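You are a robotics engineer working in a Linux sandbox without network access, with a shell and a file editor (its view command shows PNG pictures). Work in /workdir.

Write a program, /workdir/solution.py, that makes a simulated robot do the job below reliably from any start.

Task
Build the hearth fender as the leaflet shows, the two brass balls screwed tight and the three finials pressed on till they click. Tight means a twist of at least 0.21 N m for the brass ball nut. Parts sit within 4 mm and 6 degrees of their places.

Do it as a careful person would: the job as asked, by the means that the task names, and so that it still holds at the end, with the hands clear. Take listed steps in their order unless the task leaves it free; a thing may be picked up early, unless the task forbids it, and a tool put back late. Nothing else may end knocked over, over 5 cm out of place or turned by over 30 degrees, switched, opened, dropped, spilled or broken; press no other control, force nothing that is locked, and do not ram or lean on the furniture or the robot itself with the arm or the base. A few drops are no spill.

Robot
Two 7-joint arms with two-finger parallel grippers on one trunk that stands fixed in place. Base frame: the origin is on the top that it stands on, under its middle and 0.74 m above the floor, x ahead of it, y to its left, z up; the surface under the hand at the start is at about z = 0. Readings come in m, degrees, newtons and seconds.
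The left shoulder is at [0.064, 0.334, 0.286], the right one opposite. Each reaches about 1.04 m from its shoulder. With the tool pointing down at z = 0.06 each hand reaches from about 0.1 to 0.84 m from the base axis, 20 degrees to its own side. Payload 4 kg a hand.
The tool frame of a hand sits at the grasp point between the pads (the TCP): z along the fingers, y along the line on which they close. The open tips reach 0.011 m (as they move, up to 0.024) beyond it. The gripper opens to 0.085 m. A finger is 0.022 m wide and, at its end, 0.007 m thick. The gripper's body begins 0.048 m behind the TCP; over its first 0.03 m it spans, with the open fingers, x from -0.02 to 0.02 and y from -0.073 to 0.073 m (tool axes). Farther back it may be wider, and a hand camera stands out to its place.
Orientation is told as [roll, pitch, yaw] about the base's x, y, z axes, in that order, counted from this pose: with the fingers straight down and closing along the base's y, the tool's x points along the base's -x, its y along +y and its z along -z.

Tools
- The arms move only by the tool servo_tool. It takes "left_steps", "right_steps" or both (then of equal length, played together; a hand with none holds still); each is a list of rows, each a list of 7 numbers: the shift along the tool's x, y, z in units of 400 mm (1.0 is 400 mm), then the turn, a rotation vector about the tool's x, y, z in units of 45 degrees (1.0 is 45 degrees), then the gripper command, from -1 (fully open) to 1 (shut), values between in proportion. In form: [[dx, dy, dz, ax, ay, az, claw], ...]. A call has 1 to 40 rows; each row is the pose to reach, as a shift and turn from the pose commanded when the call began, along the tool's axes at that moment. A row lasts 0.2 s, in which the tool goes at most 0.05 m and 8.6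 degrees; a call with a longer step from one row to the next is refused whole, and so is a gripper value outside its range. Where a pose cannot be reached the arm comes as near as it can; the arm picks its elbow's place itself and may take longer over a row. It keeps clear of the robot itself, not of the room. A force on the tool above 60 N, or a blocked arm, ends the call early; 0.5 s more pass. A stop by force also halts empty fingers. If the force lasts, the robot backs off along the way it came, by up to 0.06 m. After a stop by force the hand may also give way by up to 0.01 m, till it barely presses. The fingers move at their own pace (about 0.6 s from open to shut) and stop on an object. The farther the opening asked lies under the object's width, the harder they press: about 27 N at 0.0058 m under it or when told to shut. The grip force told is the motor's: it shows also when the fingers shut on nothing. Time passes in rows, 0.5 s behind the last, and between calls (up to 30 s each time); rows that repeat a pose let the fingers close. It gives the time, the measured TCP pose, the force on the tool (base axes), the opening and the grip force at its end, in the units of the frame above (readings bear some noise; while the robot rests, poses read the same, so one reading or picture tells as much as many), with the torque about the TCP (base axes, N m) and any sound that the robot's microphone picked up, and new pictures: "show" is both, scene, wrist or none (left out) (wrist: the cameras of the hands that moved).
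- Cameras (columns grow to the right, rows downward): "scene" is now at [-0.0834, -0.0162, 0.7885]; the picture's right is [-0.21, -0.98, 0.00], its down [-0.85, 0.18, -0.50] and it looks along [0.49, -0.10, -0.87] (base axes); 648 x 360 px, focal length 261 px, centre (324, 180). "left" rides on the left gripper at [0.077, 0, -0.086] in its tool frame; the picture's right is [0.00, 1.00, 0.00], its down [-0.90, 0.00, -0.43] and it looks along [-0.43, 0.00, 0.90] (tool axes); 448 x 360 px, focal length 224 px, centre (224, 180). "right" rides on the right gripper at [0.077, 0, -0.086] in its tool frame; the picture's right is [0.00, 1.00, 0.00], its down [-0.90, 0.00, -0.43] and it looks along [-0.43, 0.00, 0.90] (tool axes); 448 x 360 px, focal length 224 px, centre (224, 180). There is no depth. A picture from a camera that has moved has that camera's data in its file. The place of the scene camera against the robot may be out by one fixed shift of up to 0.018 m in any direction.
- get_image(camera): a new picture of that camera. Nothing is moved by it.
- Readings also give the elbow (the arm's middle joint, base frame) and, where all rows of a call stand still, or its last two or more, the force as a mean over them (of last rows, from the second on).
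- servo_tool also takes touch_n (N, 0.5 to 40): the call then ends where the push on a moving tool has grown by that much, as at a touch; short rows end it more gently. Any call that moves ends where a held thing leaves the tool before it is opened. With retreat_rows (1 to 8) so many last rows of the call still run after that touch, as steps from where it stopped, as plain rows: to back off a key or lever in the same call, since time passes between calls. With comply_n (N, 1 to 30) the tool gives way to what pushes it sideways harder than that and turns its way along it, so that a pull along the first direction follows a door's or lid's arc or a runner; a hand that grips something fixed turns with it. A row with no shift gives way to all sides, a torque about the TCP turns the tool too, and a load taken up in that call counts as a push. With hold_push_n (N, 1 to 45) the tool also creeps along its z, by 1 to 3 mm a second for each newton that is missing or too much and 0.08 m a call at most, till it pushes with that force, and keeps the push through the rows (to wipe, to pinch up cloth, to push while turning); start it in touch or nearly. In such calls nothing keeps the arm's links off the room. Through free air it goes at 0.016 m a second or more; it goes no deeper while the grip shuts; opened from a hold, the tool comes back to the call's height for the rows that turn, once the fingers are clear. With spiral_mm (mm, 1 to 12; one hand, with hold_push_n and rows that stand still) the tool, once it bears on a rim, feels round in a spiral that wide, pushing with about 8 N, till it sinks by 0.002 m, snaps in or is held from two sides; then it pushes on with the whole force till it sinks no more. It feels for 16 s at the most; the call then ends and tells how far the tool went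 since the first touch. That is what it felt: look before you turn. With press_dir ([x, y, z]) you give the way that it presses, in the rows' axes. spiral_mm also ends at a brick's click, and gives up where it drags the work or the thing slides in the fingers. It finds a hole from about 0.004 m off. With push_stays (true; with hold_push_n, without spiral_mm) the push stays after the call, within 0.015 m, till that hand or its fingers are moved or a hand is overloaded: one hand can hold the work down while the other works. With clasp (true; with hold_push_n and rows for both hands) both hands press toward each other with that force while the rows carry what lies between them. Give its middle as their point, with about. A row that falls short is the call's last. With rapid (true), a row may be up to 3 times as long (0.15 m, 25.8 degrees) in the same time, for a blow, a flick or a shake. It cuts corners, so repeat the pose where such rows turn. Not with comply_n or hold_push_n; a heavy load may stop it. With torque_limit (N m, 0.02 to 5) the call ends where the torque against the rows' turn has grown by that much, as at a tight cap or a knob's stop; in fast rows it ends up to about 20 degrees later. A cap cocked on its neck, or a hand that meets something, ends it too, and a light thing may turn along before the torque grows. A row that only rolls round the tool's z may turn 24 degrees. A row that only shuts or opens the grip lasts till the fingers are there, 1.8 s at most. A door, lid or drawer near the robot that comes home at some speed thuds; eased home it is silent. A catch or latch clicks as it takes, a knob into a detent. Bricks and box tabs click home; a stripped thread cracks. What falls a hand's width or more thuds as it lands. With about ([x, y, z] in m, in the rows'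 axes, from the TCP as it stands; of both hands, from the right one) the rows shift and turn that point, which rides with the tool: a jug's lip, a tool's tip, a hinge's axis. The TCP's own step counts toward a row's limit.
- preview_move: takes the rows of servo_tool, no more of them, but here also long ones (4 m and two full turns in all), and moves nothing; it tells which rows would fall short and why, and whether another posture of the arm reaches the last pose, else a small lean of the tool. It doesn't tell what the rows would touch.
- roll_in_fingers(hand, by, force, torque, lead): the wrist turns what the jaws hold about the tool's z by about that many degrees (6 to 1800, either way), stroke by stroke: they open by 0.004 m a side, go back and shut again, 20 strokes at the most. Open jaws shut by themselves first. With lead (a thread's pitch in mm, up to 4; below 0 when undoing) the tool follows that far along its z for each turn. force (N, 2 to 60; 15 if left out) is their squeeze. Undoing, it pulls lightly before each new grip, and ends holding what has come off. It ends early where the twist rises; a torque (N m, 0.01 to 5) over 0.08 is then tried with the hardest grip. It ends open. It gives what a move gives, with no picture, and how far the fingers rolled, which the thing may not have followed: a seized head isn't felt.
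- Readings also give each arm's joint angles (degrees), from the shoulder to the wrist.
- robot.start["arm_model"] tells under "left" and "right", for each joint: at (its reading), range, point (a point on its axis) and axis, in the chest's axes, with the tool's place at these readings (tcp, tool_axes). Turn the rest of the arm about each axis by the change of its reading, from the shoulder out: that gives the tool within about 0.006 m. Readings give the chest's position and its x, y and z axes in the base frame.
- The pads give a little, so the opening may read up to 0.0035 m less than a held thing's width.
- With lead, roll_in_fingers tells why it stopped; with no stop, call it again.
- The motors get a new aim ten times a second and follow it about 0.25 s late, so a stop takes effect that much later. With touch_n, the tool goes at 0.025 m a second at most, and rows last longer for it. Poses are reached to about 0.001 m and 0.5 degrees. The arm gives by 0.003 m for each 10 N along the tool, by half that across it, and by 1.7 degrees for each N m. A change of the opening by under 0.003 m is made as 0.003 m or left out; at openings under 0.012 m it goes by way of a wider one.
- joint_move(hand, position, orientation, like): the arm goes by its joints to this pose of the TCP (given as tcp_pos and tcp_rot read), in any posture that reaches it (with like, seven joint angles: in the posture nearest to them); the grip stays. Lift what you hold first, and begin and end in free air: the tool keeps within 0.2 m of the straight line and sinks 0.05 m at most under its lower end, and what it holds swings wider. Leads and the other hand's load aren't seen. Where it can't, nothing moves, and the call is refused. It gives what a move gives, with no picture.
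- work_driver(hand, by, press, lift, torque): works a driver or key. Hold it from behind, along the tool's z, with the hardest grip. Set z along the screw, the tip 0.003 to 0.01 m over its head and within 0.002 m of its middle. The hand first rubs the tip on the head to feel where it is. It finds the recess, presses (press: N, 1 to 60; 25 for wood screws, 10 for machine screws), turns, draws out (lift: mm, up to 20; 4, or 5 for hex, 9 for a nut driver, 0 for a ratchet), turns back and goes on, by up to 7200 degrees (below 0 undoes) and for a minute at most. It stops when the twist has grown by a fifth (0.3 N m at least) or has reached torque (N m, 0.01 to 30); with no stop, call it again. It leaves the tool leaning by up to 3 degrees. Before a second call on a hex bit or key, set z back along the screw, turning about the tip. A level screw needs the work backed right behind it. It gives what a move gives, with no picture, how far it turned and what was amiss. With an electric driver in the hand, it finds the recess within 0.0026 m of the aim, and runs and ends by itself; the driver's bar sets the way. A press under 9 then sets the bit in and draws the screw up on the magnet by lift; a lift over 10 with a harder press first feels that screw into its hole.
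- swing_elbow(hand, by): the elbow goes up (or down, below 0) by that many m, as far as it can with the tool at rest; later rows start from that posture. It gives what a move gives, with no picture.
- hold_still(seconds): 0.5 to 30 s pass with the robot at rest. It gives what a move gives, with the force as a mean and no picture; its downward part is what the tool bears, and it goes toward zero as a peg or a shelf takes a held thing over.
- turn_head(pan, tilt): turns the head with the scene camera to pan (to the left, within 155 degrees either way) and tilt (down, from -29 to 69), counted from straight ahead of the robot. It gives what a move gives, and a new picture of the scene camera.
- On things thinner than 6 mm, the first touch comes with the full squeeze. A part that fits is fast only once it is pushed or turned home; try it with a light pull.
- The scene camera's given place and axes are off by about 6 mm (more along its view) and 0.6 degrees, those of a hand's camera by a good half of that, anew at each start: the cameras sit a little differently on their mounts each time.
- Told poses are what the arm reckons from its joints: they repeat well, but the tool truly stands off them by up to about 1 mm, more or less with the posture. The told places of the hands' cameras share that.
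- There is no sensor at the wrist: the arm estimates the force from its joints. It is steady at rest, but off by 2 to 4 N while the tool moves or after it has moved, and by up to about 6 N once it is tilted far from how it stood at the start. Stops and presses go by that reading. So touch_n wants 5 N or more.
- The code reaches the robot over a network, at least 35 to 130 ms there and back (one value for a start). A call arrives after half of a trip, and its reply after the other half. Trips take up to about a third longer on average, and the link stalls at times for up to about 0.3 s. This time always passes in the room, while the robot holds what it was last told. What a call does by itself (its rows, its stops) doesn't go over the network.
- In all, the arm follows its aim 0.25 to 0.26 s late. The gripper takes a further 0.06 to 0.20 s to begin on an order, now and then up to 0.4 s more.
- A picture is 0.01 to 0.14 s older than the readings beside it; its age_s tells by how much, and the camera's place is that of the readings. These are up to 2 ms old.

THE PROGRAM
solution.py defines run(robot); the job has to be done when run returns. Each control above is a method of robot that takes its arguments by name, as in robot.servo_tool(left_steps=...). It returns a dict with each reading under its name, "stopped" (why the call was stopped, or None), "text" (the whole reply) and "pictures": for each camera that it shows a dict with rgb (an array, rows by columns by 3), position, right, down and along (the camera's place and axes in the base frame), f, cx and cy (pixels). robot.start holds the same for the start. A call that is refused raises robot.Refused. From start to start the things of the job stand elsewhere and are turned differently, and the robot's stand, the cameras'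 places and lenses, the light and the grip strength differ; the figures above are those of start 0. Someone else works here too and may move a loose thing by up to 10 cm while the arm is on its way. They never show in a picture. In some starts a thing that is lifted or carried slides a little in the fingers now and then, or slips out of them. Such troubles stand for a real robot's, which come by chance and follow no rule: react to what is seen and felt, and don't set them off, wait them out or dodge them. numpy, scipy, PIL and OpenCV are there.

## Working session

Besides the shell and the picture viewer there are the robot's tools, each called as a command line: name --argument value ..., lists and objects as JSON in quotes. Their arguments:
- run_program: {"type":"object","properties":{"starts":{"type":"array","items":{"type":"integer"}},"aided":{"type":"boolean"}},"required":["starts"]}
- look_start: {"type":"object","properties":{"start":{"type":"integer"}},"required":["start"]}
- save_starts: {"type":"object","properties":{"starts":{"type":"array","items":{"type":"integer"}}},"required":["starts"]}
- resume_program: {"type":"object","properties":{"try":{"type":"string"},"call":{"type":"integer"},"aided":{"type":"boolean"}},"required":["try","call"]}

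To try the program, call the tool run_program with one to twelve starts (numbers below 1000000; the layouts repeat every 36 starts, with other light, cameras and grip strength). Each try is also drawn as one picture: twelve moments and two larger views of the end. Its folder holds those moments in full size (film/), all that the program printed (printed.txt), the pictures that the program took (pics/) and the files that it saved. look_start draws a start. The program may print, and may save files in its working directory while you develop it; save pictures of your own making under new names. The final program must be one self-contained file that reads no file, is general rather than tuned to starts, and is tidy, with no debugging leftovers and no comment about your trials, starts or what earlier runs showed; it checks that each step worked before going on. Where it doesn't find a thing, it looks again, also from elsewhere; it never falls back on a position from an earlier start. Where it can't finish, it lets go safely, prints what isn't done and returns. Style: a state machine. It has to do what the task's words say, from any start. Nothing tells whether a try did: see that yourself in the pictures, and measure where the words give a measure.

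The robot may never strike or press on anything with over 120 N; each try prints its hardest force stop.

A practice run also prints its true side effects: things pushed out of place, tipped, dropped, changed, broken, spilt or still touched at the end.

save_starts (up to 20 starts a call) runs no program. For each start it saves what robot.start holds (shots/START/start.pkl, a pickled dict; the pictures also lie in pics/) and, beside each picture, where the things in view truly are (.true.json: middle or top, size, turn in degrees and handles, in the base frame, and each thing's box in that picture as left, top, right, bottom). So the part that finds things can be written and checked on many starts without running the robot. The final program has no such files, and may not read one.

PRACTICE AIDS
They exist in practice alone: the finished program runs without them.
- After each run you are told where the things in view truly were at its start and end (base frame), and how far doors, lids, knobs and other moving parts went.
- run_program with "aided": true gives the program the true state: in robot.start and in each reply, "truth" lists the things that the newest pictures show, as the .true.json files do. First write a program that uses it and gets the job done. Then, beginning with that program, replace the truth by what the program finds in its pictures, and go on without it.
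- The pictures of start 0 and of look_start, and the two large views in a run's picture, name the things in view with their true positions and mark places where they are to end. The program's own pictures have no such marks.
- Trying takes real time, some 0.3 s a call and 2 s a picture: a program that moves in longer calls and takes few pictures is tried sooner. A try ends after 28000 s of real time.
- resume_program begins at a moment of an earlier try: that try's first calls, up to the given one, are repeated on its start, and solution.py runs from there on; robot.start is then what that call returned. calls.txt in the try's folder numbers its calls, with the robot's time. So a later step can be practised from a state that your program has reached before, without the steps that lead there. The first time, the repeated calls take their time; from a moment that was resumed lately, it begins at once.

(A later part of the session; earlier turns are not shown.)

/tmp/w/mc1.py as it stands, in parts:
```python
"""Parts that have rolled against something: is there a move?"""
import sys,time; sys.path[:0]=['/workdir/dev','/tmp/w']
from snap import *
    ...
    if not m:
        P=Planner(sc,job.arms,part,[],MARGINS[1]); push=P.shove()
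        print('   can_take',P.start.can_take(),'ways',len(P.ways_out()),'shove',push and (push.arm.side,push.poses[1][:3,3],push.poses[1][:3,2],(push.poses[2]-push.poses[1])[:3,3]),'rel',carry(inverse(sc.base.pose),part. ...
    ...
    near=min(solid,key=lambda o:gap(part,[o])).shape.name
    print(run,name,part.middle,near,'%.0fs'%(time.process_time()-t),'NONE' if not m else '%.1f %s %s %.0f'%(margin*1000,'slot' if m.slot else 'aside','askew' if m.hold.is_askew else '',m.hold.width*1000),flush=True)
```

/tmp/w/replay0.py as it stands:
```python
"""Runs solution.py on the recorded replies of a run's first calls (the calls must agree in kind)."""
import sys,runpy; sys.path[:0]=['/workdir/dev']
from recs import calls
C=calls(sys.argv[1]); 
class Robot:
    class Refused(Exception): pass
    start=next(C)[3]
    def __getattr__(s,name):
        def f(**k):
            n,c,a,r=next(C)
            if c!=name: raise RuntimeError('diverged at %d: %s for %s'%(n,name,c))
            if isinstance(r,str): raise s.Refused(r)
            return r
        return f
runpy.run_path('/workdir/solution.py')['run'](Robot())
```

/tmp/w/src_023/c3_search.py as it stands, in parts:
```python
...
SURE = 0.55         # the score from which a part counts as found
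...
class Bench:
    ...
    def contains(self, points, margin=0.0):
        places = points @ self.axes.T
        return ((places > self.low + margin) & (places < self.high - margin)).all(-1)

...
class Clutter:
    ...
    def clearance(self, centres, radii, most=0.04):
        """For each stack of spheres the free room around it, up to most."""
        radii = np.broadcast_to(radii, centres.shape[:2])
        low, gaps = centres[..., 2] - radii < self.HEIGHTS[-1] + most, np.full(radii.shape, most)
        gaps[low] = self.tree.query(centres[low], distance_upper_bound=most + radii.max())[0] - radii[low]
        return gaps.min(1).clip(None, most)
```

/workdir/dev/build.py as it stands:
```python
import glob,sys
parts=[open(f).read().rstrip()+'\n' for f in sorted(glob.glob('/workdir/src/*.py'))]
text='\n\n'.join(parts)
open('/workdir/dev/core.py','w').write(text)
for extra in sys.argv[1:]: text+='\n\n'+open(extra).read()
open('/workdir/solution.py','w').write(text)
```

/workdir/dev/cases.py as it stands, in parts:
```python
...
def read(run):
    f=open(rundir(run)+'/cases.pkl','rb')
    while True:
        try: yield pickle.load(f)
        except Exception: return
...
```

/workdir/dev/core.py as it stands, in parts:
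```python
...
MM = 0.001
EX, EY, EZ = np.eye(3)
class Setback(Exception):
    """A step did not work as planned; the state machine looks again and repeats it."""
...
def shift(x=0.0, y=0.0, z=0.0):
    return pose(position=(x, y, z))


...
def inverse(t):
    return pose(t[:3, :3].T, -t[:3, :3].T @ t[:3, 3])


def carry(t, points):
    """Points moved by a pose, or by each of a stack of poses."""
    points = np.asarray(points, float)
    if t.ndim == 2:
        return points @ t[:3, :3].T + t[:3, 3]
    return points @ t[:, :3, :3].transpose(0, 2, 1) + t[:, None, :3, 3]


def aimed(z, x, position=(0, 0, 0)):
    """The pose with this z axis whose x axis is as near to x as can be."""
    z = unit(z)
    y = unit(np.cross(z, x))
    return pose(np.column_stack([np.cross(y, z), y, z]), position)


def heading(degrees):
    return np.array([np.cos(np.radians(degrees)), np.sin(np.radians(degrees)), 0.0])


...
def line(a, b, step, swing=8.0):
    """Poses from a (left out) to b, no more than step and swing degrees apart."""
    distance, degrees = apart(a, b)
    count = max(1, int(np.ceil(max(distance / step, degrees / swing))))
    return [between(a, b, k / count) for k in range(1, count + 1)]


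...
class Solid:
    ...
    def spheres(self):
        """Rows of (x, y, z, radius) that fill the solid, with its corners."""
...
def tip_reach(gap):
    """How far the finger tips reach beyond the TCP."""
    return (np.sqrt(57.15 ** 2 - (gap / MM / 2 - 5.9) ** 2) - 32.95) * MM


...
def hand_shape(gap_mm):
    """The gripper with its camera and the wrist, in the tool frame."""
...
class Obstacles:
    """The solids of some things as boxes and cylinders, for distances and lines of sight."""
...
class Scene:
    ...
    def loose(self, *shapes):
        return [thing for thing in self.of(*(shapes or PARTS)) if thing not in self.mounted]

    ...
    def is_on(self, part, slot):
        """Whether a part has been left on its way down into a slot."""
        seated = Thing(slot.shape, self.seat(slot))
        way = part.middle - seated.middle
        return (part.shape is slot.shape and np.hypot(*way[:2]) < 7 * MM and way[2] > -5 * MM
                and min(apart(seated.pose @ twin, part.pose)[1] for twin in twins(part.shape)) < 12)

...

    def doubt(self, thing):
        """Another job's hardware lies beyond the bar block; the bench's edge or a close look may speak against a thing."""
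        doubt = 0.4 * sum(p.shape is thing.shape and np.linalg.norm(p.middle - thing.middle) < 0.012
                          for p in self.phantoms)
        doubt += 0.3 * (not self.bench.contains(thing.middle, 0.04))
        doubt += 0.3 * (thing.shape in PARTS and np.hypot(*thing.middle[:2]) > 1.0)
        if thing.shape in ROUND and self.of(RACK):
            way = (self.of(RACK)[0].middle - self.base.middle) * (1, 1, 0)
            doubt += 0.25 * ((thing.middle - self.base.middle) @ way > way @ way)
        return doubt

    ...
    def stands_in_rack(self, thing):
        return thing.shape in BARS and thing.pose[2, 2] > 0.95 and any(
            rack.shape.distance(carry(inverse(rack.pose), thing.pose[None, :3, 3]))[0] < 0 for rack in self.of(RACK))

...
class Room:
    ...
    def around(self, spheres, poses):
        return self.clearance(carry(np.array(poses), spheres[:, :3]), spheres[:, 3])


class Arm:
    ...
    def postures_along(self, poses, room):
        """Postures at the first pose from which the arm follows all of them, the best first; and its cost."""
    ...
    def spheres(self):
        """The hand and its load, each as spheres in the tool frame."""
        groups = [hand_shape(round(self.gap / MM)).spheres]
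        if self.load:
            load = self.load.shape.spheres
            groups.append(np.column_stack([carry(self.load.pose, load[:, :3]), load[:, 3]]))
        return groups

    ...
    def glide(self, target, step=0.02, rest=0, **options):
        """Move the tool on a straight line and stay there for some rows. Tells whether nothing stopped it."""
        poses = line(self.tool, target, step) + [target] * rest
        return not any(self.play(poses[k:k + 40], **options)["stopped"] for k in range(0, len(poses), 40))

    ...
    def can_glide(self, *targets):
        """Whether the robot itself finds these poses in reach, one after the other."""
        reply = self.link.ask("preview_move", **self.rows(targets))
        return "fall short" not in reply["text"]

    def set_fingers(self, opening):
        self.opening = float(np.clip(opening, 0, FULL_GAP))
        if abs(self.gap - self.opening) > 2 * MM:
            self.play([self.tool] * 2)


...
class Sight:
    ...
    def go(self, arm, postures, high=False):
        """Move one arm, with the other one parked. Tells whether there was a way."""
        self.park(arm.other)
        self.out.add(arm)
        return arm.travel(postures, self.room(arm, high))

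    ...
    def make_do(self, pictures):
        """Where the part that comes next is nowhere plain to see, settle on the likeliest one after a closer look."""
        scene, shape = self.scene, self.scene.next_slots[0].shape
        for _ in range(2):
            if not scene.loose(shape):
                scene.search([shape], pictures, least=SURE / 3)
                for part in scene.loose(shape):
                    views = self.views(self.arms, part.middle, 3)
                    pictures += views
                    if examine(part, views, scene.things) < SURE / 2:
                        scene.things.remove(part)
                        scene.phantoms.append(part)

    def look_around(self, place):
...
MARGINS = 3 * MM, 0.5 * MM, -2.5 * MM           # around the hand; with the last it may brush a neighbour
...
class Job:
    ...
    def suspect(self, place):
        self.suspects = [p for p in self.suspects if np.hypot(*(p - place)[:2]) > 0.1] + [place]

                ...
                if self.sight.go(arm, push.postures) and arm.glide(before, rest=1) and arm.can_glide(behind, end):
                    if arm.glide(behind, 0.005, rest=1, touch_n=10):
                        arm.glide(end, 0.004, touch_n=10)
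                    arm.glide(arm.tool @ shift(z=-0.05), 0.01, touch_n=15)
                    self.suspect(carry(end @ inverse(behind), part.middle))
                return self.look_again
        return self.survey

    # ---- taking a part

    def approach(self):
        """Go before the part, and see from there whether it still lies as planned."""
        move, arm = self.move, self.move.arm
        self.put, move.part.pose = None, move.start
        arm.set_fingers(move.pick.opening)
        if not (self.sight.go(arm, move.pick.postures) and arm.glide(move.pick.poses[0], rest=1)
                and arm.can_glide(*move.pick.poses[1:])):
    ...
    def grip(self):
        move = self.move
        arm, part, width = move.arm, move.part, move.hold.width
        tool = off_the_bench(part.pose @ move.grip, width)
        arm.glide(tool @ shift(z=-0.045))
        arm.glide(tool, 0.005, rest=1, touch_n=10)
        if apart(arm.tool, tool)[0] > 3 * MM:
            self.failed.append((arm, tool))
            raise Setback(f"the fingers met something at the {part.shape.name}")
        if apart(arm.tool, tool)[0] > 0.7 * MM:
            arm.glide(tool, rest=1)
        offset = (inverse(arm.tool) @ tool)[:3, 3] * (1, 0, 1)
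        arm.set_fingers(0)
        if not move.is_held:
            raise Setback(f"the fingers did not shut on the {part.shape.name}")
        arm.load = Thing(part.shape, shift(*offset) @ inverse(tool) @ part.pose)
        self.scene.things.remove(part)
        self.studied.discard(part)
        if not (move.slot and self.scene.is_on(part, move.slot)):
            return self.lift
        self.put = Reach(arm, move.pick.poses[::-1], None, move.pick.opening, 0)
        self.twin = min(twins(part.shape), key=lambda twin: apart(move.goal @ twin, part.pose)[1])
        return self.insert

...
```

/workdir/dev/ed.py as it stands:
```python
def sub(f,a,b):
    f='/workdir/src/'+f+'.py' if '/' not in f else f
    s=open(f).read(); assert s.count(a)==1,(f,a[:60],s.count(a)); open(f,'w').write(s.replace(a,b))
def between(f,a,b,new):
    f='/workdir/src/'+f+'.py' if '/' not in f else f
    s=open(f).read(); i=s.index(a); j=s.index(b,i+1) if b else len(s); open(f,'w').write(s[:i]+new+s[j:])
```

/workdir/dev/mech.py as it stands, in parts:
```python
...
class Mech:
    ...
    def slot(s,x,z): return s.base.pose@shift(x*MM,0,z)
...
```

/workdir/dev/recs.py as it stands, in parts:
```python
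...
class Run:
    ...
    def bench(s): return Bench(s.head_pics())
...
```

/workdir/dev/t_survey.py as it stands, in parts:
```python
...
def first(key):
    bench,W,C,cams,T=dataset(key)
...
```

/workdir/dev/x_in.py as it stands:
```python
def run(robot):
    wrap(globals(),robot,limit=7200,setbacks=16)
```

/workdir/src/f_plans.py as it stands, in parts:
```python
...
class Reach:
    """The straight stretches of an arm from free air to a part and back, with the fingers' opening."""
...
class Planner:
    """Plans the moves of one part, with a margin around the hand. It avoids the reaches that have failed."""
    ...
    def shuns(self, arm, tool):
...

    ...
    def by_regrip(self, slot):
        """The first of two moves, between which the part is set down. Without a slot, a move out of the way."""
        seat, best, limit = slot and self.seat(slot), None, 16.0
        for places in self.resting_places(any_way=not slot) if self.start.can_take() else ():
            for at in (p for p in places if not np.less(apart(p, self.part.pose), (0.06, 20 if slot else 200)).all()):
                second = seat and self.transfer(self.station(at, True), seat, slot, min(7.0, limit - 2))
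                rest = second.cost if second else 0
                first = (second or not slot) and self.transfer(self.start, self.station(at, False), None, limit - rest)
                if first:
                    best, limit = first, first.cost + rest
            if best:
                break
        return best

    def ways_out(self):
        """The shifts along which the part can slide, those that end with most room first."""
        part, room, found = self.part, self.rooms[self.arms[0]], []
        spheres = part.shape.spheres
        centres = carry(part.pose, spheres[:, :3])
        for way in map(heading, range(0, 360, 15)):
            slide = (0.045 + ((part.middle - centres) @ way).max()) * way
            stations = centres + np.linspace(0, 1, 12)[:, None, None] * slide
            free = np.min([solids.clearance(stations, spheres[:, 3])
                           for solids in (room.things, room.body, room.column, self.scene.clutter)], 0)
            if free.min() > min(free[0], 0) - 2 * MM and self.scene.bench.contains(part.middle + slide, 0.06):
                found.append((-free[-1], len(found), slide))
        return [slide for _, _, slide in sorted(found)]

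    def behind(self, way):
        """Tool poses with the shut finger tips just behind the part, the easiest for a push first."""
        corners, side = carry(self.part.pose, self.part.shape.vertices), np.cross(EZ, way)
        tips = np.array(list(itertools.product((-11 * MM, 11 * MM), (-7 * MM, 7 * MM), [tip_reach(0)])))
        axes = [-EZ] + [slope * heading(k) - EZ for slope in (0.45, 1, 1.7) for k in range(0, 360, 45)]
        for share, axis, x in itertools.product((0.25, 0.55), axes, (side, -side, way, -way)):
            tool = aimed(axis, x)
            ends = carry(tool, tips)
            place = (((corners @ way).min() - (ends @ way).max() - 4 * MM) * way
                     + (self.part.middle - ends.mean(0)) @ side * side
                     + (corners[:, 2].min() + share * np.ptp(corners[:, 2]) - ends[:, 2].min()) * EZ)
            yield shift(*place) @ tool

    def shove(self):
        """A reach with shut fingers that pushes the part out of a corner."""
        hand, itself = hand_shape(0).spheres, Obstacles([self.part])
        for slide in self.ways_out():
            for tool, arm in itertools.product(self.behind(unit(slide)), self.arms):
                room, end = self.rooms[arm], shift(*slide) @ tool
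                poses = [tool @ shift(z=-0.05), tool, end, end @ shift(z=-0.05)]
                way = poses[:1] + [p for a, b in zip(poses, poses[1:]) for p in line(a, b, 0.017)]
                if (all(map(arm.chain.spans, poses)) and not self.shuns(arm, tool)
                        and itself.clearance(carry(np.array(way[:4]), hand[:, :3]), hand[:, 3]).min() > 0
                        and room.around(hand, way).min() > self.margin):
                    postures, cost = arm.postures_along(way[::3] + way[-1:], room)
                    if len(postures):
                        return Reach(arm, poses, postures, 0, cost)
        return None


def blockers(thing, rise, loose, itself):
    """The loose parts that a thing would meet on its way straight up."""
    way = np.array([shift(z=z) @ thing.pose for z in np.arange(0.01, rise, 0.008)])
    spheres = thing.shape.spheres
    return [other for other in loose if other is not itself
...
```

```bash
cd /workdir && cp /tmp/w/src_023/f_plans.py /tmp/w/f_old.py && python3 - <<'EOF'
import sys; sys.path[:0]=['/workdir/dev']
from ed import *
import shutil; shutil.copy('/tmp/w/f_old.py','/workdir/src/f_plans.py')
sub('f_plans','''                if first:
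                    best, limit = first, first.cost + rest
            if best:
                break
        return best
''','''                if first:
                    best, limit = first, first.cost + rest
            if best:
                break
        return best

    def ways_out(self):
        """The ways in which the part can slide, those that end with most room first: (azimuth, shift)."""
        part, room, found = self.part, self.rooms[self.arms[0]], []
        centres, radii = carry(part.pose, part.shape.spheres[:, :3]), part.shape.spheres[:, 3]
        for azimuth in range(0, 360, 15):
            slide = (0.045 + ((part.middle - centres) @ heading(azimuth)).max()) * heading(azimuth)
            stations = centres + np.linspace(0, 1, 12)[:, None, None] * slide
            free = np.min([solids.clearance(stations, radii)
                           for solids in (room.things, room.body, room.column, self.scene.clutter)], 0)
            if free.min() > min(free[0], 0) - 2 * MM and self.scene.bench.contains(part.middle + slide, 0.06):
                found.append((-free[-1], azimuth, slide))
        return [(azimuth, slide) for _, azimuth, slide in sorted(found)]

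    def behind(self, azimuth):
        """Tool poses with the shut finger tips just behind the part, the easiest for a push first."""
        way, side, hand, tools = heading(azimuth), heading(azimuth + 90), hand_shape(0).spheres, []
        corners = carry(self.part.pose, self.part.shape.vertices)
        axes = [-EZ] + [slope * heading(k) - EZ for slope in (0.45, 1, 1.7) for k in range(0, 360, 45)]
        for share, axis, x in itertools.product((0.2, 0.55), axes, (side, -side, way, -way)):
            tips = carry(aimed(axis, x), list(itertools.product((-11 * MM, 11 * MM), (-7 * MM, 7 * MM), [tip_reach(0)])))
            tools.append(aimed(axis, x, ((corners @ way).min() - (tips @ way).max() - 4 * MM) * way
                               + (self.part.middle - tips.mean(0)) @ side * side
                               + (corners[:, 2].min() + share * np.ptp(corners[:, 2]) - tips[:, 2].min()) * EZ))
        for solids, need in ((Obstacles([self.part]), 0), (self.rooms[self.arms[0]].things, self.margin)):
            centres = carry(np.reshape(tools, (-1, 4, 4)), hand[:, :3])
            tools = list(itertools.compress(tools, solids.clearance(centres, hand[:, 3], MM) > need))
        return tools

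    def shove(self):
        """A reach with shut fingers that pushes the part out of a corner; their grip on it may lead it aslant."""
        behind = functools.cache(self.behind)
        for (azimuth, slide), slant, arm in itertools.product(self.ways_out(), (0, 15, -15, 30, -30), self.arms):
            for tool in behind((azimuth + slant) % 360):
                poses = [tool @ shift(z=-0.05), tool, shift(*slide) @ tool, shift(*slide) @ tool @ shift(z=-0.05)]
                way = poses[:1] + [p for a, b in zip(poses, poses[1:]) for p in line(a, b, 0.017)]
                if (all(map(arm.chain.spans, poses)) and not self.shuns(arm, tool)
                        and self.rooms[arm].around(hand_shape(0).spheres, way).min() > self.margin):
                    postures, cost = arm.postures_along(way[::3] + way[-1:], self.rooms[arm])
                    if len(postures):
                        return Reach(arm, poses, postures, 0, cost)
        return None
''')
between('h_job','''    def shove(self):''','''    # ---- taking a part''','''    def shove(self):
        """Push a part that no grip gets at out of its corner."""
        scene, slots = self.scene, self.scene.next_slots
        parts = [part for part in scene.loose(*(slot.shape for slot in slots))
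                 if not (scene.stands_in_rack(part) or any(scene.is_on(part, slot) for slot in slots))]
        for margin, part in itertools.product(MARGINS[1:], parts):
            planner = Planner(scene, self.arms, part, self.failed, margin)
            push = not planner.by_regrip(None) and planner.shove()
            if push:
                arm, (before, behind, end, _) = push.arm, push.poses
                self.failed.append((arm, behind))
                arm.set_fingers(0)
                if self.sight.go(arm, push.postures) and arm.glide(before, rest=1) and arm.can_glide(behind, end):
                    if arm.glide(behind, 0.005, rest=1, touch_n=10):
                        arm.glide(end, 0.004, touch_n=10)
                    arm.glide(arm.tool @ shift(z=-0.05), 0.01, touch_n=15)
                    self.suspect(carry(end @ inverse(behind), part.middle))
                return self.look_again
        return self.survey

''')
sub('h_job','''        if not move.is_held:
            raise Setback(f"the fingers did not shut on the {part.shape.name}")
''','''        if not move.is_held:
            if arm.gap < 3 * MM and part.score < SURE:
                self.scene.dismiss(part)
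            raise Setback(f"the fingers did not shut on the {part.shape.name}")
''')
sub('d_scene','''    def doubt(self, thing):''','''    def dismiss(self, thing):
        """Forget a thing that has turned out not to be there, and be slow to believe in it again."""
        self.things.remove(thing)
        self.phantoms.append(thing)

    def doubt(self, thing):''')
sub('g_sight','''                        scene.things.remove(part)
                        scene.phantoms.append(part)
''','''                        scene.dismiss(part)
''')
s=open('/tmp/w/mc1.py').read()
s=s.replace("P=Planner(sc,job.arms,part,[],MARGINS[1]); push=P.shove()","P=Planner(sc,job.arms,part,[],MARGINS[1]); push=P.shove() or Planner(sc,job.arms,part,[],MARGINS[2]).shove()")
s=s.replace("'askew' if m.hold.is_askew else ''","''")
open('/tmp/w/mc1.py','w').write(s)
EOF
grep -n "SURE *=" src/*.py; grep -n "def clearance" -A12 src/c2_fitting.py src/c3_search.py src/c1_pictures.py | head -30; python3 dev/build.py dev/rec.py dev/x_in.py; for r in 223 227; do timeout 150 python3 /tmp/w/mc1.py 024_start$r "bud finial" 16 q > /tmp/w/mc_f$r.txt 2>&1 & done; wait; cat /tmp/w/mc_f22[37].txt | sed 's/array//g; s/024_start//' | cut -c1-200
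```

```text
src/c3_search.py:4:SURE = 0.55         # the score from which a part counts as found
src/c3_search.py:433:    def clearance(self, centres, radii, most=0.04):
src/c3_search.py-434-        """For each stack of spheres the free room around it, up to most."""
src/c3_search.py-435-        radii = np.broadcast_to(radii, centres.shape[:2])
src/c3_search.py-436-        low, gaps = centres[..., 2] - radii < self.HEIGHTS[-1] + most, np.full(radii.shape, most)
src/c3_search.py-437-        gaps[low] = self.tree.query(centres[low], distance_upper_bound=most + radii.max())[0] - radii[low]
src/c3_search.py-438-        return gaps.min(1).clip(None, most)
   can_take False ways 8 shove ('left', ([0.401, 0.007, 0.04 ]), ([-0.41 ,  0.   , -0.912]), ([0.032, 0.055, 0.   ])) rel [-0.022 -0.032  0.012]
223 bud finial [0.392 0.041 0.012] fender base 4s NONE
   can_take False ways 14 shove ('left', ([ 0.049, -0.053,  0.033]), ([-0.609,  0.609, -0.507]), ([0.068, 0.   , 0.   ])) rel [-0.084  0.293  0.012]
223 bud finial [ 0.066 -0.02   0.012] mast 1s NONE
   can_take False ways 12 shove ('left', ([ 0.442, -0.027,  0.04 ]), ([-0.41 ,  0.   , -0.912]), ([ 0.   , -0.056,  0.   ])) rel [-0.111 -0.073  0.011]
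223 bud finial [ 0.432 -0.049  0.011] fender base 1s NONE
   can_take False ways 7 shove ('left', ([ 0.32 , -0.038,  0.038]), ([ 0.5  ,  0.5  , -0.707]), ([-0.029,  0.05 ,  0.   ])) rel [-0.059  0.035  0.011]
223 bud finial [0.324 0.004 0.011] fender base 3s NONE
   can_take False ways 13 shove ('right', ([ 0.42 , -0.056,  0.039]), ([ 0.   ,  0.707, -0.707]), ([0.053, 0.031, 0.   ])) rel [-0.079 -0.083  0.011]
223 bud finial [ 0.442 -0.016  0.011] fender base 1s NONE
   can_take False ways 10 shove ('left', ([0.406, 0.002, 0.038]), ([-0.5  , -0.5  , -0.707]), ([0.053, 0.031, 0.   ])) rel [-0.064 -0.065  0.012]
223 bud finial [ 0.425 -0.002  0.012] fender base 3s NONE
   can_take False ways 14 shove ('left', ([ 0.557, -0.145,  0.032]), ([ 0.41 ,  0.   , -0.912]), ([-0.058,  0.034,  0.   ])) rel [-0.189 -0.176  0.012]
223 bud finial [ 0.535 -0.127  0.012] leaflet 1s NONE
   can_take False ways 5 shove ('right', ([0.345, 0.236, 0.04 ]), ([ 0.29 , -0.29 , -0.912]), ([-0.058, -0.034,  0.   ])) rel [0.143 0.031 0.012]
223 bud finial [0.33  0.206 0.012] fender base 4s NONE
   can_take False ways 14 shove ('left', ([ 0.064, -0.036,  0.031]), ([-0.5  ,  0.5  , -0.707]), ([0.058, 0.034, 0.   ])) rel [-0.057  0.289  0.011]
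223 bud finial [0.07  0.007 0.011] mast 1s NONE
   can_take False ways 10 shove ('left', ([0.314, 0.128, 0.039]), ([ 0.5  ,  0.5  , -0.707]), ([-0.058, -0.034,  0.   ])) rel [0.068 0.069 0.012]
223 bud finial [0.291 0.131 0.012] fender base 2s NONE
   can_take False ways 10 shove ('left', ([0.32 , 0.017, 0.031]), ([ 0.41 ,  0.   , -0.912]), ([-0.033,  0.056,  0.   ])) rel [-0.015  0.03   0.011]
223 bud finial [0.33  0.048 0.011] fender base 3s NONE
   can_take False ways 7 shove ('left', ([ 0.302, -0.146,  0.035]), ([ 0.862,  0.   , -0.507]), ([-0.045, -0.045,  0.   ])) rel [-0.058 -0.044  0.012]
227 bud finial [ 0.301 -0.167  0.012] fender base 1s NONE
   can_take False ways 13 shove ('right', ([ 0.302, -0.49 ,  0.041]), ([-0.41 ,  0.   , -0.912]), ([0.049, 0.028, 0.   ])) rel [ 0.237 -0.025  0.011]
227 bud finial [ 0.307 -0.464  0.011] ring block 1s NONE
   can_take False ways 14 shove ('right', ([ 0.128, -0.381,  0.034]), ([-0.609,  0.609, -0.507]), ([0.048, 0.048, 0.   ])) rel [ 0.114 -0.215  0.012]
227 bud finial [ 0.123 -0.332  0.012] link 20s NONE
   can_take False ways 12 shove ('left', ([0.417, 0.173, 0.029]), ([-0., -0., -1.]), ([ 0.016, -0.058,  0.   ])) rel [-0.368  0.049  0.011]
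227 bud finial [0.407 0.138 0.011] bar block 2s NONE
   can_take False ways 10 shove ('right', ([ 0.286, -0.408,  0.031]), ([ 0.   ,  0.41 , -0.912]), ([ 0.054, -0.031,  0.   ])) rel [ 0.187 -0.021  0.011]
227 bud finial [ 0.313 -0.414  0.011] ring block 1s NONE
   can_take False ways 9 shove ('left', ([ 0.351, -0.063,  0.03 ]), ([-0.   , -0.41 , -0.912]), ([0.061, 0.016, 0.   ])) rel [-0.149  0.029  0.012]
227 bud finial [ 0.377 -0.08   0.012] fender base 2s NONE
   can_take False ways 14 shove ('left', ([ 0.511, -0.05 ,  0.032]), ([ 0.41 ,  0.   , -0.912]), ([0.033, 0.057, 0.   ])) rel [-0.214  0.185  0.012]
227 bud finial [ 0.537 -0.022  0.012] leaflet 1s NONE
   can_take False ways 10 shove ('right', ([ 0.309, -0.44 ,  0.04 ]), ([ 0.   ,  0.41 , -0.912]), ([-0.047,  0.047,  0.   ])) rel [ 0.187 -0.058  0.011]
227 bud finial [ 0.277 -0.412  0.011] ring block 1s NONE
   can_take False ways 8 shove ('right', ([ 0.33 , -0.393,  0.031]), ([ 0.   ,  0.41 , -0.912]), ([-0.067,  0.   ,  0.   ])) rel [ 0.139 -0.038  0.011]
227 bud finial [ 0.298 -0.365  0.011] fender base 1s NONE
   can_take False ways 5 shove ('right', ([ 0.324, -0.393,  0.031]), ([ 0.   ,  0.41 , -0.912]), ([-0.063,  0.   ,  0.   ])) rel [ 0.144 -0.035  0.011]
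227 bud finial [ 0.301 -0.37   0.011] fender base 2s NONE
```

```bash
cd /workdir && python3 dev/build.py dev/rec.py dev/x_in.py && cp -r src /tmp/w/src_027 && cd /tmp/w/t && timeout 100 python3 /tmp/w/replay0.py 024_start218 2>&1 | tail -3; tail -3 log.txt | cut -c1-150; df -h /workdir | tail -1
```

```text
  #71 pic right
  #72 joint r t189 [0.4364, -0.3557, 0.171] [-0.2, -33.5, 150.0] F [0.1, 0.0, -0.9] g 0.0851  
  #73 pic right
/dev/vda        252G  8.6G   73G  11% /
```

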